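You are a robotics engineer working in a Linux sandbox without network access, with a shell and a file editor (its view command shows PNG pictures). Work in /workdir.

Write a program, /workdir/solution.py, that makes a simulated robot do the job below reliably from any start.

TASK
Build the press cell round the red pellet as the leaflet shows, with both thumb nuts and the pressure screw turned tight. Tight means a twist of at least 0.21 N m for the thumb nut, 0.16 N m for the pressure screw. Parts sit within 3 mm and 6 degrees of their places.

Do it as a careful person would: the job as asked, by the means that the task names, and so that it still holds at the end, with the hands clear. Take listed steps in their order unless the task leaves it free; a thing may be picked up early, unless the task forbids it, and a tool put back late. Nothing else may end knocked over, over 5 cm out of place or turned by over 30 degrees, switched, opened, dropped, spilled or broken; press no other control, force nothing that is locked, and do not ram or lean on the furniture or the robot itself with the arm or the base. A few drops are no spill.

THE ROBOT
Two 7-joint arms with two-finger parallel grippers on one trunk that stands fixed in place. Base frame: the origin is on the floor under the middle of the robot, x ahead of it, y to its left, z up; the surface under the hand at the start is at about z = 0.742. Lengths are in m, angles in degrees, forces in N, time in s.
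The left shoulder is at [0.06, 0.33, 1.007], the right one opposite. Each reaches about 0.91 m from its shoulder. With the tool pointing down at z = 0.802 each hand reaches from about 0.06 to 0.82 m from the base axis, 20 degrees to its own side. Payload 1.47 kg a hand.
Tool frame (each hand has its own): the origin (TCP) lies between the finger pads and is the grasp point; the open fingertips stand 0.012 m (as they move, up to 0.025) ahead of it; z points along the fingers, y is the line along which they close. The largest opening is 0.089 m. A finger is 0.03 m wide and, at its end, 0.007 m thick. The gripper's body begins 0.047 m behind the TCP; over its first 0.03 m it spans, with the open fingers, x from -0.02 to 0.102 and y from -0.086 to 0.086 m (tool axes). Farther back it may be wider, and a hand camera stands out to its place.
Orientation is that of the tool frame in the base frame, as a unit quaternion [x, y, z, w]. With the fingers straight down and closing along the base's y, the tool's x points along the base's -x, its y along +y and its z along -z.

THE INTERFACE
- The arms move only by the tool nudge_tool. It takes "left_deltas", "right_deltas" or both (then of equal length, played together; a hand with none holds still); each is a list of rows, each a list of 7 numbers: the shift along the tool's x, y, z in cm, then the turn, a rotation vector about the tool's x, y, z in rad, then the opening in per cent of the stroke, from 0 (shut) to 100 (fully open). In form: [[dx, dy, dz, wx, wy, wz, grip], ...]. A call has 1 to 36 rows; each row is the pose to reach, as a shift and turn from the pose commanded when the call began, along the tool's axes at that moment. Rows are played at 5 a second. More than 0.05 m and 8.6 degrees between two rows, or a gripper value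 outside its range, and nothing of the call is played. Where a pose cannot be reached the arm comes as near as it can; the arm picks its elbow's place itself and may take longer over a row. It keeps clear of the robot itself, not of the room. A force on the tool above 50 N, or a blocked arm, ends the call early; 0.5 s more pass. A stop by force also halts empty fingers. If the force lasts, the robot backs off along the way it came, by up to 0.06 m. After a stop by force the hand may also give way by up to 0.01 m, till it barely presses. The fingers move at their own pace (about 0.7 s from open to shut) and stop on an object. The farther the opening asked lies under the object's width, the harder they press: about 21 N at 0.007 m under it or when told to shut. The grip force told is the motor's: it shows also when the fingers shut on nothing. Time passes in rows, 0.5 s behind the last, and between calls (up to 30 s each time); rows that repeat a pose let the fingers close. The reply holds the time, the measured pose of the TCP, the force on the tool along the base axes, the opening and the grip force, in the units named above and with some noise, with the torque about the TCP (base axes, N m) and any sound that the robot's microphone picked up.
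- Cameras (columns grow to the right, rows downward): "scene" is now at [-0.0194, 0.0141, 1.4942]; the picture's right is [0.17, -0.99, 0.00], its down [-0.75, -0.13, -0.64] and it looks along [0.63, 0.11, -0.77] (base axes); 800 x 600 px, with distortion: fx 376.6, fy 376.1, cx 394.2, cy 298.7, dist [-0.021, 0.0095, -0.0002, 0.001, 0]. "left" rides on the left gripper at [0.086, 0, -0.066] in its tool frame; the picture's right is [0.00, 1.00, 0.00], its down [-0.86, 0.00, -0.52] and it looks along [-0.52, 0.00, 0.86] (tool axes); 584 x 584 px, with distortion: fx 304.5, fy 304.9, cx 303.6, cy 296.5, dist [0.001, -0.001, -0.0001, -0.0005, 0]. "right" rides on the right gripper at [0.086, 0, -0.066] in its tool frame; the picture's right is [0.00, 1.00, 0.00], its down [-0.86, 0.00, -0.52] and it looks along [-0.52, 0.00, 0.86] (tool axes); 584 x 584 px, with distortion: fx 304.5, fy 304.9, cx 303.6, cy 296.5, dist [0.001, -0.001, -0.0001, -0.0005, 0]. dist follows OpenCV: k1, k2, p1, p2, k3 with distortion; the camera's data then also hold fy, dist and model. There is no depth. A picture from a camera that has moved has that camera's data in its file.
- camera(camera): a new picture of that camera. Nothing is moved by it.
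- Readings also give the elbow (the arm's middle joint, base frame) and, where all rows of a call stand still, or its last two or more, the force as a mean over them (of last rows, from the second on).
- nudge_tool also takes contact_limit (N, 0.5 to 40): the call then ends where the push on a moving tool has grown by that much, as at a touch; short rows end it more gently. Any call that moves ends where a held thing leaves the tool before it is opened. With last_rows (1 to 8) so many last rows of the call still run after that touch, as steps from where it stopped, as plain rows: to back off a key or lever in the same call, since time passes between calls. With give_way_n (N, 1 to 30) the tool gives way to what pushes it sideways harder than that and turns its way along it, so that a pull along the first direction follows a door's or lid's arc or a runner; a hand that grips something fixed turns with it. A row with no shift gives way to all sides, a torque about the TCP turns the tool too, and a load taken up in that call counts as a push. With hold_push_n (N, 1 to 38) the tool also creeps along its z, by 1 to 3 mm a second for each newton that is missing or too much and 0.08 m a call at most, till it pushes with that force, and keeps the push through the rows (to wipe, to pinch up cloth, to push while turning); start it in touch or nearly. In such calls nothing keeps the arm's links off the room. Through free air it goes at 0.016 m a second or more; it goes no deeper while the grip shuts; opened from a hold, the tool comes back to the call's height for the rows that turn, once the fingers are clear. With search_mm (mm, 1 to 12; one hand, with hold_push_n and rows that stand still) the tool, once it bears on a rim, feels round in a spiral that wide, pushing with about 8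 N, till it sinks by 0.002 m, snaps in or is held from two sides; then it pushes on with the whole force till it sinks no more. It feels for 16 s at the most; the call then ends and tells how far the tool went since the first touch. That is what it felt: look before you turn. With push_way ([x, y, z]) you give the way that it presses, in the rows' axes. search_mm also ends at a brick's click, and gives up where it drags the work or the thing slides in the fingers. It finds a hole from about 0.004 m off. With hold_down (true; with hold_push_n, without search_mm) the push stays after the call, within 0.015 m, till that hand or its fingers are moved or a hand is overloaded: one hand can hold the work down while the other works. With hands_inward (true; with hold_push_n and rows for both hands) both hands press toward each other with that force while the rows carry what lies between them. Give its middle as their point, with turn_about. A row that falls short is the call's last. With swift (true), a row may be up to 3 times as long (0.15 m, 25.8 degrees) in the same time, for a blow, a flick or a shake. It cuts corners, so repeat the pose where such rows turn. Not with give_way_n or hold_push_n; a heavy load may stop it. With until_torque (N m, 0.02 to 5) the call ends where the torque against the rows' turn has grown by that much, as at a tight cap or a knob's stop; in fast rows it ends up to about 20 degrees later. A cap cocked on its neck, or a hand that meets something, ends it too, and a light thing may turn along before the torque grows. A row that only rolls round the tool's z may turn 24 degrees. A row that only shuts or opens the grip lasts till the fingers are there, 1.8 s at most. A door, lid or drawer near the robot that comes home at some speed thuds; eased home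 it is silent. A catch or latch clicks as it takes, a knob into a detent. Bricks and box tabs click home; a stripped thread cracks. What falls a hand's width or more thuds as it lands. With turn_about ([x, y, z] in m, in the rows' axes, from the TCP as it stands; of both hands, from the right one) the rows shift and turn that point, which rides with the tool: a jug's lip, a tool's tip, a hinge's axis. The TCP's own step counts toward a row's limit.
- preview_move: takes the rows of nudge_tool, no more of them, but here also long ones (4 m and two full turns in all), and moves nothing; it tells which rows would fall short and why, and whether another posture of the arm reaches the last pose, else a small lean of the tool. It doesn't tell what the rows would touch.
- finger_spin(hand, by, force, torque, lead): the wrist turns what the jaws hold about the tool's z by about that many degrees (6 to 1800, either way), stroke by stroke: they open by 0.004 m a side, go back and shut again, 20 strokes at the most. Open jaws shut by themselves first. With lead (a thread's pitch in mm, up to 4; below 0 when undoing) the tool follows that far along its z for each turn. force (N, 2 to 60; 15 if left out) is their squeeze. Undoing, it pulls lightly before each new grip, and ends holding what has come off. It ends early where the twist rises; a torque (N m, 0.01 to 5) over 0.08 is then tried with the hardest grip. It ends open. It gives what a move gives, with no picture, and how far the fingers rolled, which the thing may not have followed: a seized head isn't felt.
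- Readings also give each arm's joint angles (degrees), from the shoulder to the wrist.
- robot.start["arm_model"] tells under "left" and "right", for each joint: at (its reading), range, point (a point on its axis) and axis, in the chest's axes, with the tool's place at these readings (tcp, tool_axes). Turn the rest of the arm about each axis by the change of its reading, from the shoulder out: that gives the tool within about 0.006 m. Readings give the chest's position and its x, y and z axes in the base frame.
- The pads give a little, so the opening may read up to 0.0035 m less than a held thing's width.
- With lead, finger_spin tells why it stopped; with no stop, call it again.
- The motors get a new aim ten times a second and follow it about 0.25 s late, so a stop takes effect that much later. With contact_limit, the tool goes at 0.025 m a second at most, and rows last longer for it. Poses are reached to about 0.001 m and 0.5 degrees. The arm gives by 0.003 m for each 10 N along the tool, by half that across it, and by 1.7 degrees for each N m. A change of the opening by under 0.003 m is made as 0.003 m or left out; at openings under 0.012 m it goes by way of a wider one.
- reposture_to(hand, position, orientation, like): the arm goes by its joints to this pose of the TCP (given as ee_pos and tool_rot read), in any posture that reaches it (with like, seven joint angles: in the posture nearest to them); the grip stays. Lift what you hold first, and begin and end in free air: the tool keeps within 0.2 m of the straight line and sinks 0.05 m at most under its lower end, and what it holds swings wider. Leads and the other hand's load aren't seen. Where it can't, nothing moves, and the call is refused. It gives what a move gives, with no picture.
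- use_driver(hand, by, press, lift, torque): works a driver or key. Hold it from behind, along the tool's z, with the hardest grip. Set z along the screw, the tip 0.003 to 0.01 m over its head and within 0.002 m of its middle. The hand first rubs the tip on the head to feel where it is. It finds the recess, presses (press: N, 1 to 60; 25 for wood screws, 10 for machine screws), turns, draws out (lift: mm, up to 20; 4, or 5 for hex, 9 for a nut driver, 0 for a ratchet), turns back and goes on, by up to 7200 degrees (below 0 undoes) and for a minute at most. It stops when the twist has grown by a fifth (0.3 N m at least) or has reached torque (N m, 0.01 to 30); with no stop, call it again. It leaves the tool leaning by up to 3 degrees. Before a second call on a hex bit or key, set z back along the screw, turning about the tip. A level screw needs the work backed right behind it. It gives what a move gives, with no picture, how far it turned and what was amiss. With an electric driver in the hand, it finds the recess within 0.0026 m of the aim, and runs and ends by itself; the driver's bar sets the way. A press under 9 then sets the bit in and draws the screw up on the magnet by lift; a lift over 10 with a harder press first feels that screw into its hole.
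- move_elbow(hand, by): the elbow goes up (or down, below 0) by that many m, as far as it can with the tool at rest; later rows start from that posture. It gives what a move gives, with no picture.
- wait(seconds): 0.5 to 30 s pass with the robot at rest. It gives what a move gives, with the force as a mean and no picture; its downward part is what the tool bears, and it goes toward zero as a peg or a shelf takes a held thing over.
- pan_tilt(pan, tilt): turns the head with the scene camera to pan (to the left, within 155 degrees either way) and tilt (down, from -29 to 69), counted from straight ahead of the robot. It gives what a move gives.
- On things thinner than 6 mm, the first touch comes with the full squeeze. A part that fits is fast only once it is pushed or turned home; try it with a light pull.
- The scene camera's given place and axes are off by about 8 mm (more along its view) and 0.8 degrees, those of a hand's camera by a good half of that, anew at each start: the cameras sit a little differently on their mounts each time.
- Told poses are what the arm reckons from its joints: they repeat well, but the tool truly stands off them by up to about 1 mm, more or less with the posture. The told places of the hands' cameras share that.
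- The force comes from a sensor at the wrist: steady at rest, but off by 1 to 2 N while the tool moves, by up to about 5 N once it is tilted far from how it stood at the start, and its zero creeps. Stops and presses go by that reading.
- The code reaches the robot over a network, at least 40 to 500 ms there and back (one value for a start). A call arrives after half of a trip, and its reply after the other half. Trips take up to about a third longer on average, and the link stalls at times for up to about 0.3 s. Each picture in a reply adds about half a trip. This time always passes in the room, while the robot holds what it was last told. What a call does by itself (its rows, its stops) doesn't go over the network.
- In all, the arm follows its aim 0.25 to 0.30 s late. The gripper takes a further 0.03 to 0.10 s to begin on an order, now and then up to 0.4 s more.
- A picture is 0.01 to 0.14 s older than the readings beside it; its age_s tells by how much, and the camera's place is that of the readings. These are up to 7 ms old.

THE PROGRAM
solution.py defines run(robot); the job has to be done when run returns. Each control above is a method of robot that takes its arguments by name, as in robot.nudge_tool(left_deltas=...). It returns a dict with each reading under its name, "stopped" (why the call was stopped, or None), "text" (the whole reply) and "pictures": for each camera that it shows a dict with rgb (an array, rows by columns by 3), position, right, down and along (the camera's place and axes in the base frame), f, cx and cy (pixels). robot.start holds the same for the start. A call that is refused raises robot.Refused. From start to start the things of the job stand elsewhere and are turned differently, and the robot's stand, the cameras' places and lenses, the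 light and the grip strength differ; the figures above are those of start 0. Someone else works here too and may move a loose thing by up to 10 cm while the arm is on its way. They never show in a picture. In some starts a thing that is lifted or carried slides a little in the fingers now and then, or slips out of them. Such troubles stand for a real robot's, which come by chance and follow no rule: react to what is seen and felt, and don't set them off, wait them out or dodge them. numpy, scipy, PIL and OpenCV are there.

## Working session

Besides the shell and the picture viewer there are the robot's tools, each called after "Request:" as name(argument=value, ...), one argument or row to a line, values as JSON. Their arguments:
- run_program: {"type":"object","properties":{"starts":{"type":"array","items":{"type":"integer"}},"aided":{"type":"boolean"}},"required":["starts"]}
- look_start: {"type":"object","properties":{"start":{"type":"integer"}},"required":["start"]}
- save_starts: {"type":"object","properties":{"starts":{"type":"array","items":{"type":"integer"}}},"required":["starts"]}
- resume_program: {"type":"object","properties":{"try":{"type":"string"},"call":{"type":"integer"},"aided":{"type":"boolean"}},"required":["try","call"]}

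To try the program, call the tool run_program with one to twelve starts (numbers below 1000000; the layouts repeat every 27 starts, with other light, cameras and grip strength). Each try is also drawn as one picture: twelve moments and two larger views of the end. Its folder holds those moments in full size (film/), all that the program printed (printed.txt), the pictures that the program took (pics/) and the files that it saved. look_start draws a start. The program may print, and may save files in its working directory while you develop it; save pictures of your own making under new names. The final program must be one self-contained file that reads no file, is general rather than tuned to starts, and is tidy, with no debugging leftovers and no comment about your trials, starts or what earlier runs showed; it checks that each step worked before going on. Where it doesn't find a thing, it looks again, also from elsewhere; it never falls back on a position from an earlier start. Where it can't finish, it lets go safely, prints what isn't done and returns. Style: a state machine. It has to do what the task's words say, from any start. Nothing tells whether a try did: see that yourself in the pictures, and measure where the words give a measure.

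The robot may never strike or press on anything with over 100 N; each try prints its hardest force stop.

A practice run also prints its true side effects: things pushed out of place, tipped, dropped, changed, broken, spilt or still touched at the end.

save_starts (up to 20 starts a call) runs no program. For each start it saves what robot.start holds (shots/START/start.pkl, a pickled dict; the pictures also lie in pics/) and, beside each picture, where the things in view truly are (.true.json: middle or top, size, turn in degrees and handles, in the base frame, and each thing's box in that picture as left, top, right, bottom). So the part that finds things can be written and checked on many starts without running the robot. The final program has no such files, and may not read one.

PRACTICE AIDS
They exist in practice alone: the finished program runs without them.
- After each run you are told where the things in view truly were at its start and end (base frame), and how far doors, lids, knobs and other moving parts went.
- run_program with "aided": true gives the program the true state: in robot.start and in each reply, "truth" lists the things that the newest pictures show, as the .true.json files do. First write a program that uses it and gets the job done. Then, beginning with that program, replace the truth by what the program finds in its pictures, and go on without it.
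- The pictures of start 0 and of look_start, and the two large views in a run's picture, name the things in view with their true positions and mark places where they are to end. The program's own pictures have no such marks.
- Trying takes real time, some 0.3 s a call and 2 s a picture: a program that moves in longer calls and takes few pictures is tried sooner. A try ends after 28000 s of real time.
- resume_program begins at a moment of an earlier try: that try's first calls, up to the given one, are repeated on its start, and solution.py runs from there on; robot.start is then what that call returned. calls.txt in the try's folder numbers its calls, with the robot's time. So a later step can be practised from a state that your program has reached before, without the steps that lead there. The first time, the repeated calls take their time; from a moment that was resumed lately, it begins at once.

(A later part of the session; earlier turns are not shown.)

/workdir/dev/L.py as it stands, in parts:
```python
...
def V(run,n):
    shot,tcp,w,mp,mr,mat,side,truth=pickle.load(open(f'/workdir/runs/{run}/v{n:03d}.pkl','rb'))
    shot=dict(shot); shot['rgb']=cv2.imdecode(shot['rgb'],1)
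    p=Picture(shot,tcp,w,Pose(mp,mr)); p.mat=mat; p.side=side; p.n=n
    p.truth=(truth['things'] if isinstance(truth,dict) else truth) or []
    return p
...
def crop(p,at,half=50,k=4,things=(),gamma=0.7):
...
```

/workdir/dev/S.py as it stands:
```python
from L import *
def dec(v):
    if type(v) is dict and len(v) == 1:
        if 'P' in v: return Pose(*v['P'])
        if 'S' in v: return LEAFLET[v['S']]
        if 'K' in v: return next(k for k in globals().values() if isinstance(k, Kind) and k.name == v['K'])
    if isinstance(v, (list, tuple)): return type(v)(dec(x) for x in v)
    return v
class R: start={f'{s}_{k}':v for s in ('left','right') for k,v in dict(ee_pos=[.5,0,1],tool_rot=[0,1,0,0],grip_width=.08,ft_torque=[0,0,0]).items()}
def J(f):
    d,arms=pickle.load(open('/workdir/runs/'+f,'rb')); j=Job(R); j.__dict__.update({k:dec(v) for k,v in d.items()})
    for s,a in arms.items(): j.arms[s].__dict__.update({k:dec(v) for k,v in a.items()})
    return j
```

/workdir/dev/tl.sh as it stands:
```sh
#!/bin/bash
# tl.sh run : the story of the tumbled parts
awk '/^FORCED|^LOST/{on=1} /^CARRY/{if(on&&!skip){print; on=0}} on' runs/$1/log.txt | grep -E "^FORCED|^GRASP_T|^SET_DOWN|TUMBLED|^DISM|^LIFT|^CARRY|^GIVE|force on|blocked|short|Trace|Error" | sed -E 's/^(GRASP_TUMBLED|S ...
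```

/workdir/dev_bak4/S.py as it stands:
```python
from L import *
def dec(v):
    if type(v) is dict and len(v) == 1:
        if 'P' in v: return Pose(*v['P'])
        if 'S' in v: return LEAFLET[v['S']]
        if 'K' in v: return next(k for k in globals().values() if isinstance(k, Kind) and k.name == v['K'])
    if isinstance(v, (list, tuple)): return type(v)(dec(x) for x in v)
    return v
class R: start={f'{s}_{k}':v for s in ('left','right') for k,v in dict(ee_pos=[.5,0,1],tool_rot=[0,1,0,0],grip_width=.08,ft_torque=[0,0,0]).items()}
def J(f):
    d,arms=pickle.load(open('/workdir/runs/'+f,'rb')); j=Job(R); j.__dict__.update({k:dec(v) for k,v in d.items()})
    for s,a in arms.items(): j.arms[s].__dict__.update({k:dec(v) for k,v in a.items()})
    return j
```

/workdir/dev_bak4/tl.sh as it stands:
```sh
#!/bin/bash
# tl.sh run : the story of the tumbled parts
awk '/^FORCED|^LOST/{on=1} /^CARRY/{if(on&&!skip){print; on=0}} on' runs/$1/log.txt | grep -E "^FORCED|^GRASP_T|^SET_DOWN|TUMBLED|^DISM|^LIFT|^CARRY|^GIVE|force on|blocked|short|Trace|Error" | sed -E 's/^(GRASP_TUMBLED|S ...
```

Request:
run_program(
  starts=[34,35,36,37,38,39,40,41],
  aided=true,
)

```text
start 34: the program ran to its end; ended at 1267 s after 695 calls; force stops 0; side effects: none; picture: runs/030_start34/film.png
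truly, at the start (base frame, m): press cell frame middle [0.632, 0.047, 0.809], turned -31.0 degrees; white insulator middle [0.583, 0.255, 0.753], turned -90.0 degrees; steel anvil middle [0.645, 0.317, 0.759], turned -90.0 degrees; beige sleeve middle [0.583, 0.193, 0.763], turned -90.0 degrees; blue jacket middle [0.707, 0.317, 0.758], turned -90.0 degrees; red pellet middle [0.645, 0.255, 0.751], turned -90.0 degrees; brass plunger middle [0.707, 0.193, 0.761], turned -90.0 degrees; black insulator middle [0.583, 0.317, 0.753], turned -90.0 degrees; blue bridge middle [0.704, -0.243, 0.755], turned -98.0 degrees; thick washer middle [0.651, -0.173, 0.755], turned -98.0 degrees; thick washer middle [0.642, -0.234, 0.755], turned -98.0 degrees; thumb nut middle [0.593, -0.165, 0.753], turned 82.0 degrees; thumb nut middle [0.585, -0.226, 0.753], turned 82.0 degrees; pressure screw middle [0.634, -0.296, 0.771], turned 82.0 degrees; white clamp tray middle [0.644, -0.234, 0.753], turned -98.0 degrees; grey piston tray middle [0.645, 0.255, 0.75], turned -90.0 degrees
truly, at the end (base frame, m): press cell frame middle [0.495, 0.029, 0.809], turned 18.0 degrees; white insulator middle [0.495, 0.029, 0.761], turned -116.0 degrees; beige sleeve middle [0.495, 0.029, 0.792], turned -109.0 degrees; blue jacket middle [0.495, 0.029, 0.791], turned -118.0 degrees; black insulator middle [0.495, 0.029, 0.832], turned -113.0 degrees; blue bridge middle [0.496, 0.029, 0.857], turned -162.0 degrees; thick washer middle [0.561, 0.051, 0.862], turned -80.0 degrees; thick washer middle [0.577, -0.14, 0.748], turned -141.0 degrees; thumb nut middle [0.608, -0.173, 0.753], turned 79.0 degrees; thumb nut middle [0.587, -0.225, 0.753], turned 81.0 degrees; pressure screw middle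 [0.635, -0.296, 0.771], turned 81.0 degrees; towel middle [0.575, 0.582, 0.759], its own corners [[0.536, 0.51, 0.743], [0.499, 0.605, 0.743], [0.546, 0.728, 0.743], [0.709, 0.551, 0.743]], 34% lying open; grey piston tray middle [0.645, 0.255, 0.75], turned -90.0 degrees; white clamp tray middle [0.646, -0.234, 0.753], turned -99.0 degrees; blue lab t-shirt middle [0.486, -0.771, 0.781], its own corners (two of the hem, then the upper outer ends) [[0.622, -0.815, 0.742], [0.485, -0.789, 0.741], [0.572, -0.694, 0.743], [0.555, -0.85, 0.741]], the middle of its top edge [0.346, -0.762, 0.749], 13% lying open
Stopped: no progress in 'find_part'
Not done: washer, thumb nut, thumb nut, pressure screw

start 35: the program ran to its end; ended at 924 s after 446 calls; force stops 0; side effects: none; picture: runs/030_start35/film.png
truly, at the start (base frame, m): press cell frame middle [0.656, 0.091, 0.809], turned 72.0 degrees; white insulator middle [0.624, 0.317, 0.753], turned -92.0 degrees; steel anvil middle [0.688, 0.377, 0.759], turned -92.0 degrees; beige sleeve middle [0.622, 0.255, 0.763], turned -92.0 degrees; blue jacket middle [0.75, 0.375, 0.758], turned -92.0 degrees; red pellet middle [0.686, 0.315, 0.751], turned -92.0 degrees; brass plunger middle [0.746, 0.251, 0.761], turned -92.0 degrees; black insulator middle [0.626, 0.379, 0.753], turned -92.0 degrees; blue bridge middle [0.754, -0.163, 0.755], turned -91.0 degrees; thick washer middle [0.693, -0.101, 0.755], turned -91.0 degrees; thick washer middle [0.692, -0.163, 0.755], turned -91.0 degrees; thumb nut middle [0.635, -0.1, 0.753], turned 89.0 degrees; thumb nut middle [0.634, -0.162, 0.753], turned 89.0 degrees; pressure screw middle [0.691, -0.225, 0.771], turned 89.0 degrees; white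 clamp tray middle [0.694, -0.163, 0.753], turned -91.0 degrees; towel middle [0.625, 0.632, 0.759], its own corners [[0.586, 0.56, 0.743], [0.549, 0.655, 0.743], [0.596, 0.778, 0.743], [0.759, 0.601, 0.743]], 34% lying open
truly, at the end (base frame, m): press cell frame middle [0.494, 0.041, 0.809], turned 25.0 degrees; white insulator middle [0.495, 0.041, 0.761], turned -105.0 degrees; steel anvil middle [0.688, 0.377, 0.759], turned -92.0 degrees; beige sleeve middle [0.622, 0.255, 0.763], turned -92.0 degrees; blue jacket middle [0.75, 0.375, 0.758], turned -92.0 degrees; brass plunger middle [0.746, 0.251, 0.761], turned -92.0 degrees; black insulator middle [0.626, 0.379, 0.753], turned -92.0 degrees; blue bridge middle [0.754, -0.163, 0.755], turned -91.0 degrees; thick washer middle [0.693, -0.101, 0.755], turned -91.0 degrees; thick washer middle [0.692, -0.163, 0.755], turned -91.0 degrees; thumb nut middle [0.635, -0.1, 0.753], turned 89.0 degrees; thumb nut middle [0.634, -0.162, 0.753], turned 89.0 degrees; pressure screw middle [0.691, -0.225, 0.771], turned 89.0 degrees; towel middle [0.625, 0.632, 0.759], its own corners [[0.586, 0.56, 0.743], [0.549, 0.655, 0.743], [0.596, 0.778, 0.743], [0.759, 0.601, 0.743]], 34% lying open; grey piston tray middle [0.686, 0.315, 0.75], turned -92.0 degrees; blue lab t-shirt middle [0.536, -0.721, 0.781], its own corners (two of the hem, then the upper outer ends) [[0.672, -0.765, 0.742], [0.535, -0.739, 0.741], [0.622, -0.644, 0.743], [0.605, -0.8, 0.741]], the middle of its top edge [0.396, -0.712, 0.749], 13% lying open
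Stopped: no progress in 'find_part'
Not done: white insulator, steel anvil, beige sleeve, blue jacket, red pellet, brass plunger, black insulator, blue bridge, washer, washer, thumb nut, thumb nut, pressure screw

start 36: the program ran to its end; ended at 3376 s after 1481 calls; force stops 0; side effects: none; picture: runs/030_start36/film.png
truly, at the start (base frame, m): press cell frame middle [0.595, 0.039, 0.809], turned 161.0 degrees; white insulator middle [0.568, 0.299, 0.753], turned -88.0 degrees; steel anvil middle [0.629, 0.363, 0.759], turned -88.0 degrees; beige sleeve middle [0.57, 0.237, 0.763], turned -88.0 degrees; blue jacket middle [0.691, 0.364, 0.758], turned -88.0 degrees; red pellet middle [0.63, 0.301, 0.751], turned -88.0 degrees; brass plunger middle [0.694, 0.241, 0.761], turned -88.0 degrees; black insulator middle [0.567, 0.361, 0.753], turned -88.0 degrees; blue bridge middle [0.701, -0.18, 0.755], turned -96.0 degrees; thick washer middle [0.645, -0.113, 0.755], turned -96.0 degrees; thick washer middle [0.639, -0.175, 0.755], turned -96.0 degrees; thumb nut middle [0.587, -0.107, 0.753], turned 84.0 degrees; thumb nut middle [0.581, -0.169, 0.753], turned 84.0 degrees; pressure screw middle [0.633, -0.236, 0.771], turned 84.0 degrees; white clamp tray middle [0.641, -0.175, 0.753], turned -96.0 degrees; towel middle [0.575, 0.632, 0.759], its own corners [[0.536, 0.56, 0.743], [0.499, 0.655, 0.743], [0.546, 0.778, 0.743], [0.709, 0.601, 0.743]], 34% lying open
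truly, at the end (base frame, m): press cell frame middle [0.493, 0.018, 0.809], turned -170.0 degrees; white insulator middle [0.494, 0.018, 0.761], turned -92.0 degrees; beige sleeve middle [0.494, 0.017, 0.792], turned -120.0 degrees; blue jacket middle [0.494, 0.017, 0.791], turned -127.0 degrees; black insulator middle [0.494, 0.018, 0.832], turned -80.0 degrees; blue bridge middle [0.494, 0.019, 0.857], turned 10.0 degrees; thick washer middle [0.563, 0.03, 0.862], turned -124.0 degrees; thumb nut middle [0.562, 0.03, 0.871], turned 103.0 degrees; thumb nut middle [0.424, 0.006, 0.871], turned 62.0 degrees; pressure screw middle [0.494, 0.019, 0.865], turned 121.0 degrees; grey piston tray middle [0.638, 0.3, 0.75], turned -88.0 degrees; towel middle [0.575, 0.632, 0.759], its own corners [[0.536, 0.56, 0.743], [0.499, 0.655, 0.743], [0.546, 0.778, 0.743], [0.709, 0.601, 0.743]], 34% lying open; blue lab t-shirt middle [0.486, -0.721, 0.781], its own corners (two of the hem, then the upper outer ends) [[0.622, -0.765, 0.742], [0.485, -0.739, 0.741], [0.572, -0.644, 0.743], [0.555, -0.8, 0.741]], the middle of its top edge [0.346, -0.712, 0.749], 13% lying open; white clamp tray middle [0.641, -0.175, 0.753], turned -96.0 degrees

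start 37: the program ran to its end; ended at 1550 s after 879 calls; force stops 0; side effects: none; picture: runs/030_start37/film.png
truly, at the start (base frame, m): press cell frame middle [0.651, -0.026, 0.809], turned 62.0 degrees; white insulator middle [0.57, 0.213, 0.753], turned -88.0 degrees; steel anvil middle [0.629, 0.277, 0.759], turned -88.0 degrees; beige sleeve middle [0.572, 0.151, 0.763], turned -88.0 degrees; blue jacket middle [0.691, 0.28, 0.758], turned -88.0 degrees; red pellet middle [0.632, 0.215, 0.751], turned -88.0 degrees; brass plunger middle [0.696, 0.156, 0.761], turned -88.0 degrees; black insulator middle [0.567, 0.275, 0.753], turned -88.0 degrees; blue bridge middle [0.71, -0.271, 0.755], turned -88.0 degrees; thick washer middle [0.646, -0.211, 0.755], turned -88.0 degrees; thick washer middle [0.648, -0.273, 0.755], turned -88.0 degrees; thumb nut middle [0.588, -0.214, 0.753], turned 92.0 degrees; thumb nut middle [0.59, -0.276, 0.753], turned 92.0 degrees; pressure screw middle [0.65, -0.335, 0.771], turned 92.0 degrees; white clamp tray middle [0.65, -0.273, 0.753], turned -88.0 degrees; grey piston tray middle [0.632, 0.215, 0.75], turned -88.0 degrees
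truly, at the end (base frame, m): press cell frame middle [0.494, -0.021, 0.809], turned -13.0 degrees; white insulator middle [0.494, -0.021, 0.761], turned 132.0 degrees; beige sleeve middle [0.494, -0.022, 0.792], turned -118.0 degrees; blue jacket middle [0.495, -0.022, 0.791], turned -145.0 degrees; black insulator middle [0.494, -0.022, 0.832], turned -134.0 degrees; blue bridge middle [0.494, -0.023, 0.847], turned -87.0 degrees; thick washer middle [0.646, -0.211, 0.755], turned -88.0 degrees; thick washer middle [0.648, -0.273, 0.755], turned -88.0 degrees; thumb nut middle [0.588, -0.214, 0.753], turned 92.0 degrees; thumb nut middle [0.59, -0.276, 0.753], turned 92.0 degrees; pressure screw middle [0.65, -0.335, 0.771], turned 92.0 degrees; towel middle [0.575, 0.532, 0.759], its own corners [[0.536, 0.46, 0.743], [0.499, 0.555, 0.743], [0.546, 0.678, 0.743], [0.709, 0.501, 0.743]], 34% lying open; white clamp tray middle [0.65, -0.273, 0.753], turned -88.0 degrees; grey piston tray middle [0.632, 0.215, 0.75], turned -88.0 degrees; blue lab t-shirt middle [0.486, -0.821, 0.781], its own corners (two of the hem, then the upper outer ends) [[0.622, -0.865, 0.742], [0.485, -0.839, 0.741], [0.572, -0.744, 0.743], [0.555, -0.9, 0.741]], the middle of its top edge [0.346, -0.812, 0.749], 13% lying open
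Stopped: no progress in 'find_part'
Not done: blue bridge, washer, washer, thumb nut, thumb nut, pressure screw

start 38: the program ran to its end; ended at 2533 s after 1223 calls; force stops 0; side effects: gk towel was pushed out of place; picture: runs/030_start38/film.png
truly, at the start (base frame, m): press cell frame middle [0.672, 0.032, 0.809], turned 156.0 degrees; white insulator middle [0.636, 0.247, 0.753], turned -87.0 degrees; steel anvil middle [0.695, 0.312, 0.759], turned -87.0 degrees; beige sleeve middle [0.64, 0.185, 0.763], turned -87.0 degrees; blue jacket middle [0.757, 0.315, 0.758], turned -87.0 degrees; red pellet middle [0.698, 0.25, 0.751], turned -87.0 degrees; brass plunger middle [0.763, 0.191, 0.761], turned -87.0 degrees; black insulator middle [0.633, 0.308, 0.753], turned -87.0 degrees; blue bridge middle [0.752, -0.223, 0.755], turned -89.0 degrees; thick washer middle [0.689, -0.162, 0.755], turned -89.0 degrees; thick washer middle [0.69, -0.224, 0.755], turned -89.0 degrees; thumb nut middle [0.631, -0.162, 0.753], turned 91.0 degrees; thumb nut middle [0.632, -0.224, 0.753], turned 91.0 degrees; pressure screw middle [0.691, -0.286, 0.771], turned 91.0 degrees; white clamp tray middle [0.692, -0.224, 0.753], turned -89.0 degrees
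truly, at the end (base frame, m): press cell frame middle [0.496, 0.018, 0.809], turned -169.0 degrees; white insulator middle [0.496, 0.019, 0.761], turned -116.0 degrees; beige sleeve middle [0.495, 0.018, 0.792], turned -93.0 degrees; blue jacket middle [0.495, 0.018, 0.791], turned -123.0 degrees; black insulator middle [0.495, 0.018, 0.832], turned -144.0 degrees; blue bridge middle [0.496, 0.019, 0.857], turned -170.0 degrees; thumb nut middle [0.564, 0.031, 0.871], turned 121.0 degrees; thumb nut middle [0.427, 0.005, 0.871], turned 39.0 degrees; pressure screw middle [0.496, 0.019, 0.865], turned 134.0 degrees; towel middle [0.65, 0.456, 0.756], its own corners [[0.611, 0.449, 0.743], [0.563, 0.55, 0.743], [0.792, 0.578, 0.743], [0.599, 0.379, 0.743]], 42% lying open; white clamp tray middle [0.692, -0.224, 0.753], turned -89.0 degrees; blue lab t-shirt middle [0.536, -0.771, 0.781], its own corners (two of the hem, then the upper outer ends) [[0.672, -0.815, 0.742], [0.535, -0.789, 0.741], [0.622, -0.694, 0.743], [0.605, -0.85, 0.741]], the middle of its top edge [0.396, -0.762, 0.749], 13% lying open; grey piston tray middle [0.73, 0.227, 0.75], turned -93.0 degrees

start 39: the program ran to its end; ended at 1482 s after 632 calls; force stops 0; side effects: none; picture: runs/030_start39/film.png
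truly, at the start (base frame, m): press cell frame middle [0.619, 0.014, 0.809], turned 1.0 degrees; white insulator middle [0.583, 0.265, 0.753], turned -91.0 degrees; steel anvil middle [0.645, 0.326, 0.759], turned -91.0 degrees; beige sleeve middle [0.582, 0.203, 0.763], turned -91.0 degrees; blue jacket middle [0.707, 0.326, 0.758], turned -91.0 degrees; red pellet middle [0.645, 0.264, 0.751], turned -91.0 degrees; brass plunger middle [0.706, 0.202, 0.761], turned -91.0 degrees; black insulator middle [0.583, 0.327, 0.753], turned -91.0 degrees; blue bridge middle [0.711, -0.214, 0.755], turned -89.0 degrees; thick washer middle [0.648, -0.153, 0.755], turned -89.0 degrees; thick washer middle [0.649, -0.215, 0.755], turned -89.0 degrees; thumb nut middle [0.59, -0.155, 0.753], turned 91.0 degrees; thumb nut middle [0.591, -0.217, 0.753], turned 91.0 degrees; pressure screw middle [0.65, -0.277, 0.771], turned 91.0 degrees; towel middle [0.575, 0.582, 0.759], its own corners [[0.536, 0.51, 0.743], [0.499, 0.605, 0.743], [0.546, 0.728, 0.743], [0.709, 0.551, 0.743]], 34% lying open; white clamp tray middle [0.651, -0.215, 0.753], turned -89.0 degrees
truly, at the end (base frame, m): press cell frame middle [0.5, 0.009, 0.809], turned 3.0 degrees; white insulator middle [0.501, 0.009, 0.761], turned -132.0 degrees; beige sleeve middle [0.501, 0.009, 0.792], turned -124.0 degrees; blue jacket middle [0.501, 0.009, 0.791], turned -132.0 degrees; black insulator middle [0.5, 0.009, 0.832], turned -133.0 degrees; blue bridge middle [0.501, 0.01, 0.857], turned 3.0 degrees; thumb nut middle [0.43, 0.005, 0.871], turned 111.0 degrees; thumb nut middle [0.57, 0.014, 0.871], turned 36.0 degrees; pressure screw middle [0.501, 0.01, 0.865], turned 119.0 degrees; towel middle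 [0.575, 0.582, 0.759], its own corners [[0.536, 0.51, 0.743], [0.499, 0.605, 0.743], [0.546, 0.728, 0.743], [0.709, 0.551, 0.743]], 34% lying open; grey piston tray middle [0.645, 0.264, 0.75], turned -91.0 degrees; white clamp tray middle [0.651, -0.215, 0.753], turned -89.0 degrees; blue lab t-shirt middle [0.486, -0.771, 0.781], its own corners (two of the hem, then the upper outer ends) [[0.622, -0.815, 0.742], [0.485, -0.789, 0.741], [0.572, -0.694, 0.743], [0.555, -0.85, 0.741]], the middle of its top edge [0.346, -0.762, 0.749], 13% lying open

start 40: the program ran to its end; ended at 1421 s after 597 calls; force stops 0; side effects: none; picture: runs/030_start40/film.png
truly, at the start (base frame, m): press cell frame middle [0.588, 0.159, 0.809], turned 52.0 degrees; white insulator middle [0.569, 0.397, 0.753], turned -91.0 degrees; steel anvil middle [0.632, 0.458, 0.759], turned -91.0 degrees; beige sleeve middle [0.568, 0.335, 0.763], turned -91.0 degrees; blue jacket middle [0.694, 0.457, 0.758], turned -91.0 degrees; red pellet middle [0.631, 0.396, 0.751], turned -91.0 degrees; brass plunger middle [0.692, 0.333, 0.761], turned -91.0 degrees; black insulator middle [0.57, 0.459, 0.753], turned -91.0 degrees; blue bridge middle [0.705, -0.07, 0.755], turned -90.0 degrees; thick washer middle [0.643, -0.008, 0.755], turned -90.0 degrees; thick washer middle [0.643, -0.07, 0.755], turned -90.0 degrees; thumb nut middle [0.585, -0.008, 0.753], turned 90.0 degrees; thumb nut middle [0.585, -0.07, 0.753], turned 90.0 degrees; pressure screw middle [0.643, -0.132, 0.771], turned 90.0 degrees; blue lab t-shirt middle [0.486, -0.621, 0.781], its own corners (two of the hem, then the upper outer ends) [[0.622, -0.665, 0.742], [0.485, -0.639, 0.741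], [0.572, -0.544, 0.743], [0.555, -0.7, 0.741]], the middle of its top edge [0.346, -0.612, 0.749], 13% lying open; grey piston tray middle [0.631, 0.396, 0.75], turned -91.0 degrees
truly, at the end (base frame, m): press cell frame middle [0.472, 0.067, 0.809], turned 54.0 degrees; white insulator middle [0.473, 0.067, 0.761], turned -87.0 degrees; beige sleeve middle [0.472, 0.067, 0.792], turned -85.0 degrees; blue jacket middle [0.472, 0.068, 0.791], turned -84.0 degrees; black insulator middle [0.472, 0.067, 0.832], turned -128.0 degrees; blue bridge middle [0.473, 0.066, 0.857], turned -126.0 degrees; thick washer middle [0.432, 0.01, 0.862], turned -146.0 degrees; thick washer middle [0.514, 0.123, 0.862], turned -80.0 degrees; thumb nut middle [0.431, 0.011, 0.871], turned 111.0 degrees; thumb nut middle [0.513, 0.124, 0.871], turned 48.0 degrees; pressure screw middle [0.473, 0.066, 0.865], turned 146.0 degrees; blue lab t-shirt middle [0.486, -0.621, 0.781], its own corners (two of the hem, then the upper outer ends) [[0.622, -0.665, 0.742], [0.485, -0.639, 0.741], [0.572, -0.544, 0.743], [0.555, -0.7, 0.741]], the middle of its top edge [0.346, -0.612, 0.749], 13% lying open; grey piston tray middle [0.631, 0.396, 0.75], turned -91.0 degrees; towel middle [0.575, 0.732, 0.759], its own corners [[0.536, 0.66, 0.743], [0.499, 0.755, 0.743], [0.546, 0.878, 0.743], [0.709, 0.701, 0.743]], 34% lying open

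start 41: the program ran to its end; ended at 883 s after 487 calls; force stops 0; side effects: none; picture: runs/030_start41/film.png
truly, at the start (base frame, m): press cell frame middle [0.585, 0.065, 0.809], turned -163.0 degrees; white insulator middle [0.589, 0.308, 0.753], turned -86.0 degrees; steel anvil middle [0.647, 0.374, 0.759], turned -86.0 degrees; beige sleeve middle [0.593, 0.247, 0.763], turned -86.0 degrees; blue jacket middle [0.709, 0.378, 0.758], turned -86.0 degrees; red pellet middle [0.651, 0.312, 0.751], turned -86.0 degrees; brass plunger middle [0.716, 0.255, 0.761], turned -86.0 degrees; black insulator middle [0.585, 0.37, 0.753], turned -86.0 degrees; blue bridge middle [0.704, -0.161, 0.755], turned -84.0 degrees; thick washer middle [0.635, -0.107, 0.755], turned -84.0 degrees; thick washer middle [0.642, -0.168, 0.755], turned -84.0 degrees; thumb nut middle [0.578, -0.113, 0.753], turned 96.0 degrees; thumb nut middle [0.585, -0.175, 0.753], turned 96.0 degrees; pressure screw middle [0.649, -0.23, 0.771], turned 96.0 degrees; grey piston tray middle [0.651, 0.312, 0.75], turned -86.0 degrees; white clamp tray middle [0.644, -0.168, 0.753], turned -84.0 degrees
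truly, at the end (base frame, m): press cell frame middle [0.493, 0.033, 0.809], turned -155.0 degrees; white insulator middle [0.493, 0.032, 0.761], turned -112.0 degrees; steel anvil middle [0.499, 0.065, 0.775], turned -82.0 degrees; beige sleeve middle [0.593, 0.247, 0.763], turned -86.0 degrees; blue jacket middle [0.709, 0.378, 0.758], turned -86.0 degrees; red pellet middle [0.651, 0.312, 0.751], turned -86.0 degrees; brass plunger middle [0.716, 0.255, 0.761], turned -86.0 degrees; black insulator middle [0.585, 0.37, 0.753], turned -86.0 degrees; blue bridge middle [0.704, -0.161, 0.755], turned -84.0 degrees; thick washer middle [0.635, -0.107, 0.755], turned -84.0 degrees; thick washer middle [0.642, -0.168, 0.755], turned -84.0 degrees; thumb nut middle [0.578, -0.113, 0.753], turned 96.0 degrees; thumb nut middle [0.585, -0.175, 0.753], turned 96.0 degrees; pressure screw middle [0.649, -0.23, 0.771], turned 96.0 degrees; towel middle [0.575, 0.632, 0.759], its own corners [[0.536, 0.56, 0.743], [0.499, 0.655, 0.743], [0.546, 0.778, 0.743], [0.709, 0.601, 0.743]], 34% lying open; grey piston tray middle [0.651, 0.312, 0.75], turned -86.0 degrees
Stopped: no progress in 'find_part'
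Not done: steel anvil, beige sleeve, blue jacket, red pellet, brass plunger, black insulator, blue bridge, washer, washer, thumb nut, thumb nut, pressure screw
```

```bash
cd /workdir; for s in 34 35 37 41; do echo == $s; dev/tl.sh 030_start$s 150 | head -22; done
```

```text
== 34
FORCED drop beige sleeve z [583. 193. 854.] frac 0.00
  p37 tilt 0 (0 at 590,190) s0 >LIFT c143
CARRY beige sleeve c145 t256
FORCED drop brass plunger z [707. 192. 915.] frac 0.00
  p69 tilt 0 (0 at 707,194) s0 >LIFT c268
CARRY brass plunger c270 t478
FORCED drop washer z [ 551. -132.  935.] frac 0.42
  p114 tilt 0 (27 at 566,-132) s0
  p117 tilt 0 (27 at 566,-132) s0
  p120 tilt 26 (27 at 566,-132) s178 >GRASP_TUMBLED c468
  p123 tilt 0 (27 at 566,-132) s0
  p126 tilt 23 (27 at 566,-132) s239 >GRASP_TUMBLED c496
  p129 tilt 0 (0 at 575,-140) s0
  p132 tilt 0 (0 at 575,-140) s0
  p135 tilt 0 (0 at 575,-140) s0
  p138 tilt 0 (0 at 575,-140) s0
  p141 tilt 0 (0 at 575,-140) s0
  p144 tilt 0 (0 at 575,-140) s0
  p147 tilt 0 (0 at 575,-140) s0
  p150 tilt 0 (0 at 576,-140) s0
  p153 tilt 0 (0 at 576,-140) s0
  p156 tilt 0 (0 at 576,-140) s0
== 35
FORCED drop white insulator z [496.  41. 934.] frac 1.00
  p19 tilt 109 (0 at 495,42) s28 >GRASP_TUMBLED c70
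  p22 tilt 111 (0 at 495,42) s160 >GRASP_TUMBLED c91
  p27 tilt 69 (0 at 495,42) s61 >GRASP_TUMBLED c110
  p30 tilt 107 (0 at 495,42) s127 >GRASP_TUMBLED c122
  p33 tilt 110 (0 at 495,42) s158 >GRASP_TUMBLED c145
  p38 tilt 0 (0 at 495,42) s0
  p42 tilt 109 (0 at 495,42) s87 >GRASP_TUMBLED c181
  p47 tilt 0 (0 at 495,42) s0
  p51 tilt 110 (0 at 496,43) s117 >GRASP_TUMBLED c221
  p56 tilt 70 (0 at 496,43) s72 >GRASP_TUMBLED c249
  p59 tilt 106 (0 at 496,43) s131 >GRASP_TUMBLED c260
  p64 tilt 99 (0 at 496,43) s32 >GRASP_TUMBLED c288
  p67 tilt 91 (0 at 496,43) s26 >GRASP_TUMBLED c306
  p72 tilt 105 (0 at 496,43) s28 >GRASP_TUMBLED c331
  p75 tilt 56 (0 at 496,43) s30 >GRASP_TUMBLED c346
  p80 tilt 76 (0 at 496,43) s62 >GRASP_TUMBLED c373
  p83 tilt 57 (0 at 495,41) s65 >GRASP_TUMBLED c391
  p89 tilt 0 (0 at 495,41) s0 >DISMISS c419
  p93 tilt 58 (0 at 495,41) s101 >GRASP_TUMBLED c432
GIVE_UP white insulator c443 t917 no progress in 'find_part'
== 37
FORCED drop white insulator z [549. 147. 935.] frac 0.28
  p19 tilt 0 (7 at 557,149) s0 >LIFT c78
CARRY white insulator c80 t147
FORCED drop beige sleeve z [588. 152. 922.] frac 0.00
  p41 tilt 0 (0 at 588,153) s0 >LIFT c167
CARRY beige sleeve c169 t292
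FORCED drop red pellet z [633. 215. 862.] frac 0.00
  p63 tilt 0 (0 at 632,215) s0 >LIFT c254
CARRY red pellet c256 t435
FORCED drop black insulator z [568. 275. 847.] frac 0.00
  p85 tilt 0 (0 at 568,274) s0 >LIFT c343
CARRY black insulator c345 t572
FORCED drop blue bridge z [494. -22. 935.] frac 1.00
GIVE_UP blue bridge c877 t1544 no progress in 'find_part'
== 41
FORCED drop steel anvil z [498.  44. 939.] frac 0.97 >DISMISS c109 >DISMISS c135 >DISMISS c151 >DISMISS c192 >DISMISS c220 >DISMISS c235
  p89 tilt 0 (26 at 499,65) s0 >DISMISS c262 >DISMISS c304 >DISMISS c330 >DISMISS c344 >DISMISS c359
  p144 tilt 0 (26 at 499,65) s0 >DISMISS c400 >DISMISS c426 >DISMISS c442 >DISMISS c458
  p176 tilt 0 (26 at 499,65) s0 >DISMISS c484
GIVE_UP steel anvil c484 t872 no progress in 'find_part'
```

```bash
cd /workdir; for s in 36 38; do echo == $s; dev/tl.sh 030_start$s 130 | head -75; done; for s in 39 40; do grep FORCED runs/030_start$s/log.txt; done
```

```text
== 36
FORCED drop white insulator z [533. 167. 935.] frac 0.47
  p19 tilt 0 (0 at 532,166) s0 >LIFT c75
CARRY white insulator c77 t147
FORCED drop beige sleeve z [570. 238. 891.] frac 0.00
  p41 tilt 0 (0 at 565,239) s0 >LIFT c159
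CARRY beige sleeve c161 t312
FORCED drop red pellet z [548. 131. 934.] frac 0.60
  p64 tilt 0 (0 at 478,146) s0 >LIFT c246
CARRY red pellet c248 t486
FORCED drop brass plunger z [694. 242. 861.] frac 0.00
  p77 tilt 0 (0 at 694,240) s0 >LIFT c300
CARRY brass plunger c302 t584
FORCED drop black insulator z [624. 314. 902.] frac 0.00
  p93 tilt 0 (180 at 560,306) s0 >LIFT c373
CARRY black insulator c375 t722
  p151 tilt 179 (180 at 501,108) s446 >GRASP_TUMBLED c677 >SET_DOWN c683
      | left hand out of reach, approached as far as the arm can: row 13 (row 13: joint 5 at its end (1 is at the shoulder); short
  p154 tilt 177 (180 at 496,142) s446 >GRASP_TUMBLED c700 >SET_DOWN c706
  p157 tilt 178 (180 at 471,142) s420 >GRASP_TUMBLED c717 >SET_DOWN c723
      | left hand out of reach, approached as far as the arm can: row 12 (row 12: joint 5 at its end (1 is at the shoulder); short
  p160 tilt 178 (180 at 503,134) s443 >GRASP_TUMBLED c739 >SET_DOWN c746
      | left hand out of reach, approached as far as the arm can: row 12 (row 12: joint 5 at its end (1 is at the shoulder); short
  p163 tilt 178 (180 at 497,136) s432 >GRASP_TUMBLED c762 >SET_DOWN c768
      | left hand out of reach, approached as far as the arm can: row 6 (row 6: the arm would meet the robot's body; short by 0.00
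  p166 tilt 177 (180 at 502,141) s438 >GRASP_TUMBLED c785 >SET_DOWN c792
      | left hand out of reach, approached as far as the arm can: row 12 (row 12: joint 5 at its end (1 is at the shoulder); short
  p169 tilt 179 (180 at 502,140) s408 >GRASP_TUMBLED c809 >SET_DOWN c816
      | left hand out of reach, approached as far as the arm can: row 9 (row 9: joint 5 at its end (1 is at the shoulder); short b
  p172 tilt 177 (180 at 494,137) s435 >GRASP_TUMBLED c833 >SET_DOWN c840
      | left hand out of reach, approached as far as the arm can: row 13 (row 13: joint 5 at its end (1 is at the shoulder); short
  p175 tilt 178 (180 at 501,140) s441 >GRASP_TUMBLED c858 >SET_DOWN c866
  p178 tilt 0 (0 at 512,139) s0 >LIFT c881
CARRY black insulator c883 t1814
FORCED drop thumb nut z [ 540. -122.  935.] frac 0.27
  p227 tilt 0 (90 at 522,-117) s0 >DISMISS c1072
  p243 tilt 0 (90 at 522,-117) s0 >DISMISS c1108
  p259 tilt 0 (90 at 522,-117) s0 >DISMISS c1144
  p275 tilt 0 (90 at 522,-117) s0 >DISMISS c1178
  p291 tilt 0 (90 at 522,-117) s0 >DISMISS c1214
  p307 tilt 0 (90 at 522,-117) s0 >DISMISS c1249
  p323 tilt 0 (90 at 522,-117) s0 >DISMISS c1283
  p339 tilt 0 (90 at 522,-117) s0 >DISMISS c1318
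  p355 tilt 88 (90 at 522,-117) s107 >GRASP_TUMBLED c1357 >SET_DOWN c1366
  p358 tilt 0 (0 at 575,-169) s0 >LIFT c1386
CARRY thumb nut c1388 t2951
FORCED drop pressure screw z [ 633. -236.  883.] frac 0.00
  p371 tilt 0 (0 at 633,-236) s0 >LIFT c1450
CARRY pressure screw c1452 t3215
== 38
FORCED drop white insulator z [636. 246. 902.] frac 0.00
  p19 tilt 0 (0 at 636,246) s0 >LIFT c74
CARRY white insulator c76 t125
FORCED drop beige sleeve z [495.  18. 940.] frac 1.00
  p84 tilt 138 (14 at 493,19) s100 >GRASP_TUMBLED c249
  p98 tilt 0 (0 at 757,315) s0 >LIFT c297
CARRY blue jacket c299 t512
FORCED drop black insulator z [500.  31. 936.] frac 0.96
  p133 tilt 91 (90 at 650,510) s109 >GRASP_TUMBLED c426 >SET_DOWN c434
  p136 tilt 24 (180 at 632,309) s260 >GRASP_TUMBLED c450 >SET_DOWN c458
  p139 tilt 166 (180 at 635,309) s285 >GRASP_TUMBLED c473 >SET_DOWN c481
  p143 tilt 176 (180 at 654,306) s369 >GRASP_TUMBLED c500 >SET_DOWN c508
  p146 tilt 37 (180 at 647,309) s238 >GRASP_TUMBLED c525 >SET_DOWN c534
  p150 tilt 163 (180 at 640,299) s342 >GRASP_TUMBLED c554 >SET_DOWN c560
  p155 tilt 177 (180 at 645,309) s408 >GRASP_TUMBLED c581 >SET_DOWN c591
  p158 tilt 23 (180 at 648,312) s224 >GRASP_TUMBLED c608 >SET_DOWN c616
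  p161 tilt 13 (180 at 636,308) s258 >GRASP_TUMBLED c632 >SET_DOWN c640
  p164 tilt 24 (180 at 638,309) s164 >GRASP_TUMBLED c656 >SET_DOWN c664
  p170 tilt 30 (165 at 632,309) s189 >GRASP_TUMBLED c688 >SET_DOWN c696
  p173 tilt 21 (180 at 643,299) s128 >GRASP_TUMBLED c710 >SET_DOWN c719
  p177 tilt 146 (164 at 636,308) s67 >GRASP_TUMBLED c738
  p181 tilt 161 (167 at 642,307) s248 >GRASP_TUMBLED c757 >SET_DOWN c764
  p184 tilt 155 (157 at 620,314) s336 >GRASP_TUMBLED c780 >SET_DOWN c787
  p187 tilt 0 (0 at 603,311) s0
  p190 tilt 0 (0 at 603,311) s0 >LIFT c824
CARRY black insulator c826 t1551
FORCED drop blue bridge z [583. -65. 934.] frac 0.65 >LIFT c880
CARRY blue bridge c882 t1650
FORCED drop thumb nut z [599. -66. 935.] frac 0.50
  p256 tilt 0 (0 at 599,-65) s0 >LIFT c1084
CARRY thumb nut c1086 t1934
  p269 tilt 0 (0 at 632,-224) s0 >LIFT c1143
CARRY thumb nut c1145 t2170
FORCED drop white insulator z [583. 264. 822.] frac 0.00
FORCED drop steel anvil z [645. 328. 879.] frac 0.00
FORCED drop beige sleeve z [581. 202. 839.] frac 0.00
FORCED drop blue jacket z [708. 324. 827.] frac 0.00
FORCED drop red pellet z [646. 264. 920.] frac 0.00
FORCED drop pressure screw z [ 651. -277.  892.] frac 0.00
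FORCED drop white insulator z [569. 398. 871.] frac 0.00
FORCED drop blue jacket z [694. 458. 883.] frac 0.00
FORCED drop black insulator z [570. 460. 838.] frac 0.00
FORCED drop pressure screw z [ 643. -132.  854.] frac 0.00
```

```bash
cd /workdir/dev; cat > t23.py <<'E'
from S import *
def row(run,ns,c,half=45):
    return np.hstack([crop(V(run,n),np.array(c)/1000,half,3) for n in ns])
rows=[np.hstack([row('030_start36',(93,94),(560,306,752)),row('030_start36',(227,228),(522,-117,755))]),
np.hstack([row('030_start34',(129,130),(575,-140,748)),row('030_start38',(136,137),(632,309,752))]),
np.hstack([row('030_start41',(89,90),(499,65,775)),row('030_start35',(22,23),(495,42,761))])]
cv2.imwrite('/tmp/a.png',np.vstack(rows))
E
python3 t23.py; cd ..; grep -v "FIT other" runs/030_start34/log.txt | grep -A9 -E "LOOSE washer \[(129|132|135)," | cut -c1-170 | grep -v -E "pic|SPOT|FIND"; grep -v "FIT other" runs/030_start36/log.txt | grep -B12 "LOOSE thumb nut \[227" | cut -c1-150 | grep -E "SPOT|BLOB|LOOSE"
```

```text
  LOOSE washer [129, 130] [ 575.1 -140.5  745.7] yaw0.0 score 0.76 true ([575.0, -140.0, 748.0], 0)
  TUMBLED washer [129, 130] [ 575.1 -140.5  745.7] tilt 0 toward 0 score 0 true ([575.0, -140.0, 748.0], 0)
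    c512 t926 r 3 {'contact_limit': 10} [ 575.6 -141.   782.3] yaw-51.3 [ 0.2 -0.1] F [-0.2, 0.1, 0.2] Mz 0.01 w 27.6 0.1 j  
    c513 t927 r 1  [ 575.3 -140.7  782.3] yaw-51.4 [-0.4 -0.1] F [0.1, 0.3, 0.1] Mz 0.01 w 27.6 0.0 j  
    c514 t928 r 2  [ 575.1 -140.5  782.1] yaw-51.4 [ 0.1 -0. ] F [-0.3, -0.2, 0.0] Mz 0.0 w 27.6 0.0 j  
    c515 t930 r 10 {'contact_limit': 3.0} [ 574.7 -140.4  777.6] yaw-51.4 [ 0.1 -0. ] F [-0.1, -0.1, 0.5] Mz 0.0 w 27.6 0.1 j [24, 30, -4, 110, 3, 40, -111] stopped in ro
    c516 t931 r 3  [ 574.7 -140.4  777.6] yaw-51.4 [ 0.1 -0. ] F [-0.3, 0.0, 0.2] Mz 0.0 w 27.6 0.2 j  
    c517 t932 r 1  [ 575.2 -140.8  792.9] yaw-51.4 [ 0.1 -0. ] F [0.0, -0.2, -0.4] Mz 0.0 w 27.6 0.0 j  
    c518 t933 r 3  [ 574.3 -140.8  860.2] yaw-51.4 [ 0.2 -0.1] F [-0.2, 0.1, -0.1] Mz 0.0 w 27.6 0.0 j  
--
  LOOSE washer [132, 133] [ 574.9 -140.4  745.7] yaw0.0 score 0.71 true ([575.0, -140.0, 748.0], 0)
  TUMBLED washer [132, 133] [ 574.9 -140.4  745.7] tilt 0 toward 0 score 0 true ([575.0, -140.0, 748.0], 0)
    c525 t947 r 3 {'contact_limit': 10} [ 575.8 -139.8  785.7] yaw-9.5 [ 0.2 -0.4] F [-1.2, -0.4, 5.8] Mz -0.03 w 27.6 0.3 j  
    c526 t948 r 1  [ 575.7 -139.8  785.5] yaw-9.3 [ 0.1 -0.4] F [-1.9, -0.6, 9.6] Mz 0.0 w 27.6 1.1 j  
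    c527 t949 r 2  [ 574.9 -141.4  784.9] yaw-9.4 [-0.  -0.5] F [-2.8, -1.4, 12.1] Mz -0.02 w 27.9 1.0 j  
    c528 t950 r 2  [ 575.3 -139.9  784.9] yaw-9.5 [-0.5 -0.2] F [-3.6, -1.8, 16.1] Mz -0.08 w 28.5 2.1 j  
    c529 t952 r 1  [ 573.4 -140.7  791. ] yaw-9.4 [-0.1  0.6] F [-0.3, 0.1, 0.0] Mz 0.01 w 27.3 0.0 j  
    c530 t953 r 3  [ 572.7 -140.7  859.7] yaw-9.3 [0.  0.2] F [-0.1, 0.1, -0.5] Mz 0.0 w 27.3 0.0 j  
    c531 t955 r 6  [ 567.2 -131.7  935.2] yaw-38.8 [ 0.2 -0.2] F [-0.2, 0.2, -0.4] Mz 0.01 w 88.7 0.2 j  
--
  LOOSE washer [135, 136] [ 575.5 -140.1  745.7] yaw0.0 score 0.83 true ([575.0, -140.0, 748.0], 0)
  TUMBLED washer [135, 136] [ 575.5 -140.1  745.7] tilt 0 toward 0 score 0 true ([575.0, -140.0, 748.0], 0)
    c537 t966 r 3 {'contact_limit': 10} [ 575.8 -139.1  784. ] yaw-102.6 [0.  0.2] F [-1.1, 0.3, 2.9] Mz -0.01 w 27.6 0.0 j  
    c538 t967 r 1  [ 574.4 -141.1  779.6] yaw-102.5 [ 0.1 -0.3] F [0.1, -0.1, 0.1] Mz 0.01 w 27.3 0.1 j  
    c539 t969 r 2  [ 575.6 -139.8  782.3] yaw-102.5 [ 0.1 -0.2] F [-0.2, -0.2, -0.3] Mz 0.0 w 27.6 0.0 j  
    c540 t970 r 10 {'contact_limit': 3.0} [ 575.5 -139.8  777.8] yaw-102.5 [ 0.1 -0.1] F [-0.2, -0.2, 0.2] Mz 0.0 w 27.6 0.2 j [28, 30, -8, 110, 6, 40, -62] stopped in ro
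    c541 t972 r 3  [ 575.5 -139.8  777.8] yaw-102.5 [ 0.1 -0.2] F [0.0, -0.1, 0.1] Mz 0.0 w 27.6 0.2 j  
    c542 t973 r 1  [ 575.4 -140.   793.7] yaw-102.5 [ 0.1 -0.2] F [0.3, 0.3, -0.2] Mz 0.01 w 27.6 0.0 j  
    c543 t974 r 3  [ 575.5 -140.2  859.6] yaw-102.5 [ 0.1 -0.2] F [0.1, -0.2, -0.5] Mz 0.01 w 27.6 0.0 j  
  SPOT pressure screw [[632, -236]]
  SPOT thumb nut []
  BLOBS thumb nut [[521, -118]]
  LOOSE thumb nut [227, 228] [ 519.2 -119.2  742. ] yaw0.0 score 0.08 true ([522.0, -117.0, 756.0], 90)Traceback (most recent call last):
  File "/workdir/dev/t23.py", line 6, in <module>
    np.hstack([row('030_start41',(89,90),(499,65,775)),row('030_start35',(22,23),(495,42,761))])]
                                                       ~~~^^^^^^^^^^^^^^^^^^^^^^^^^^^^^^^^^^^^
  File "/workdir/dev/t23.py", line 3, in row
    return np.hstack([crop(V(run,n),np.array(c)/1000,half,3) for n in ns])
                      ~~~~^^^^^^^^^^^^^^^^^^^^^^^^^^^^^^^^^^
  File "/workdir/dev/L.py", line 16, in crop
    im=cv2.resize((255*(im/255.)**gamma).astype(np.uint8),None,fx=k,fy=k,interpolation=cv2.INTER_CUBIC)
cv2.error: OpenCV(4.12.0) /io/opencv/modules/imgproc/src/resize.cpp:4208: error: (-215:Assertion failed) !ssize.empty() in function 'resize'
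```

View /tmp/a.png

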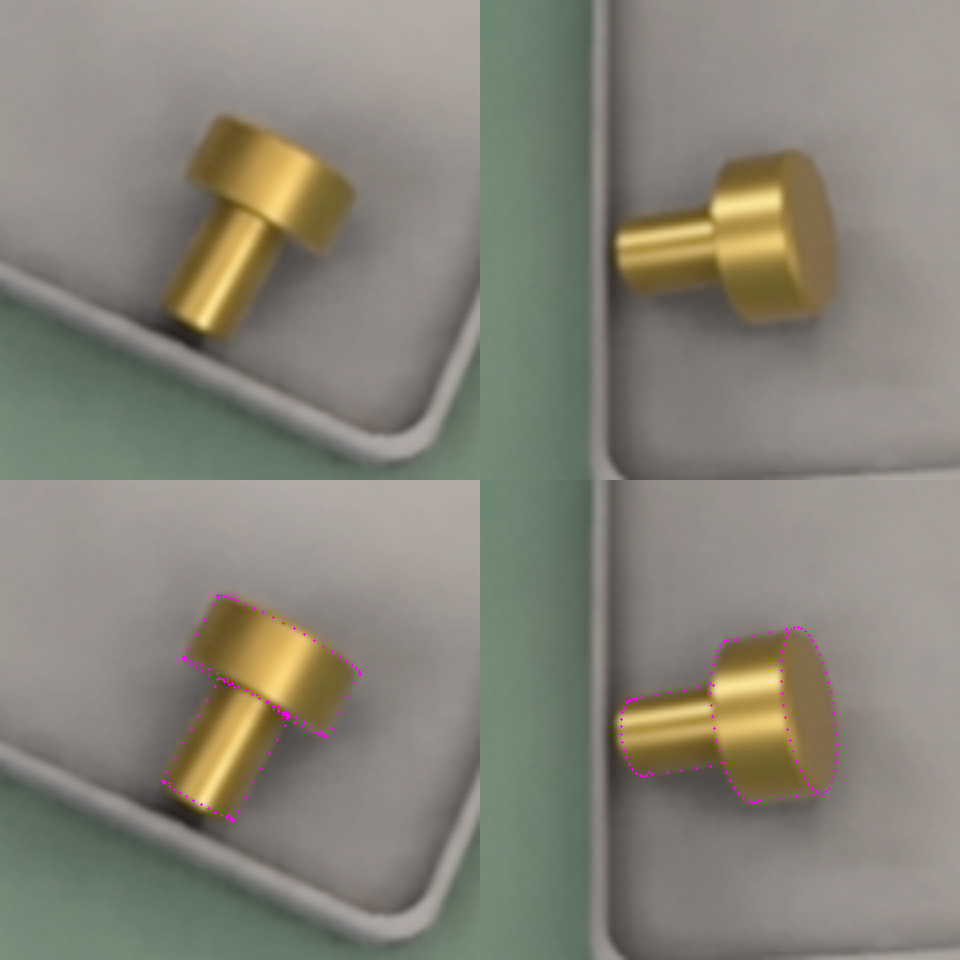

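```bash
cd /workdir/dev; grep -E "TUMBLED white" ../runs/030_start35/log.txt | cut -c1-110 | head -20; python3 - <<'E'
from S import *
def row(run,ns,c,half=45):
    return np.hstack([crop(V(run,n),np.array(c)/1000,half,3) for n in ns])
l=[l for l in open('../runs/030_start35/log.txt') if 'TUMBLED white insulator [22' in l][0]
c=[float(x) for x in re.findall(r'\[(.*?)\]',l)[1].split()]
rows=[np.hstack([row('030_start36',(93,94),(560,306,752)),row('030_start36',(227,228),(522,-117,755))]),
np.hstack([row('030_start34',(129,130),(575,-140,748)),row('030_start38',(136,137),(632,309,752))]),
np.hstack([row('030_start41',(89,90),(499,65,775)),row('030_start35',(22,23),c)])]
cv2.imwrite('/tmp/a.png',np.vstack(rows))
E
```

```text
  TUMBLED white insulator [19, 20] [681.2 -61.4 762.3] tilt 109 toward 84 score 28 true ([495.0, 42.0, 761.0],
GRASP_TUMBLED white insulator c70 t125
  TUMBLED white insulator [22, 23] [815.2  47.6 758.9] tilt 111 toward 177 score 160 true ([495.0, 42.0, 761.0
GRASP_TUMBLED white insulator c91 t168
  TUMBLED white insulator [27, 28] [576.6  62.3 757.9] tilt 69 toward 25 score 61 true ([495.0, 42.0, 761.0], 
GRASP_TUMBLED white insulator c110 t200
  TUMBLED white insulator [30, 31] [717.  -58.8 762.3] tilt 107 toward 89 score 127 true ([495.0, 42.0, 761.0]
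GRASP_TUMBLED white insulator c122 t234
  TUMBLED white insulator [33, 34] [816.1  48.8 759. ] tilt 110 toward 175 score 158 true ([495.0, 42.0, 761.0
GRASP_TUMBLED white insulator c145 t279
  TUMBLED white insulator [38, 39] [572.3  59.6 742. ] tilt 0 toward 0 score 0 true ([495.0, 42.0, 761.0], 0)
  TUMBLED white insulator [42, 43] [723.8 -59.8 764.9] tilt 109 toward 81 score 87 true ([495.0, 42.0, 761.0],
GRASP_TUMBLED white insulator c181 t365
  TUMBLED white insulator [47, 48] [572.3  60.8 742. ] tilt 0 toward 0 score 0 true ([495.0, 42.0, 761.0], 0)
  TUMBLED white insulator [51, 52] [719.7 -61.1 761. ] tilt 110 toward 89 score 117 true ([496.0, 43.0, 761.0]
GRASP_TUMBLED white insulator c221 t445
  TUMBLED white insulator [56, 57] [576.7  62.4 760. ] tilt 70 toward 25 score 72 true ([496.0, 43.0, 761.0], 
GRASP_TUMBLED white insulator c249 t500
  TUMBLED white insulator [59, 60] [718.2 -58.2 764.2] tilt 106 toward 89 score 131 true ([496.0, 43.0, 761.0]
GRASP_TUMBLED white insulator c260 t524
```

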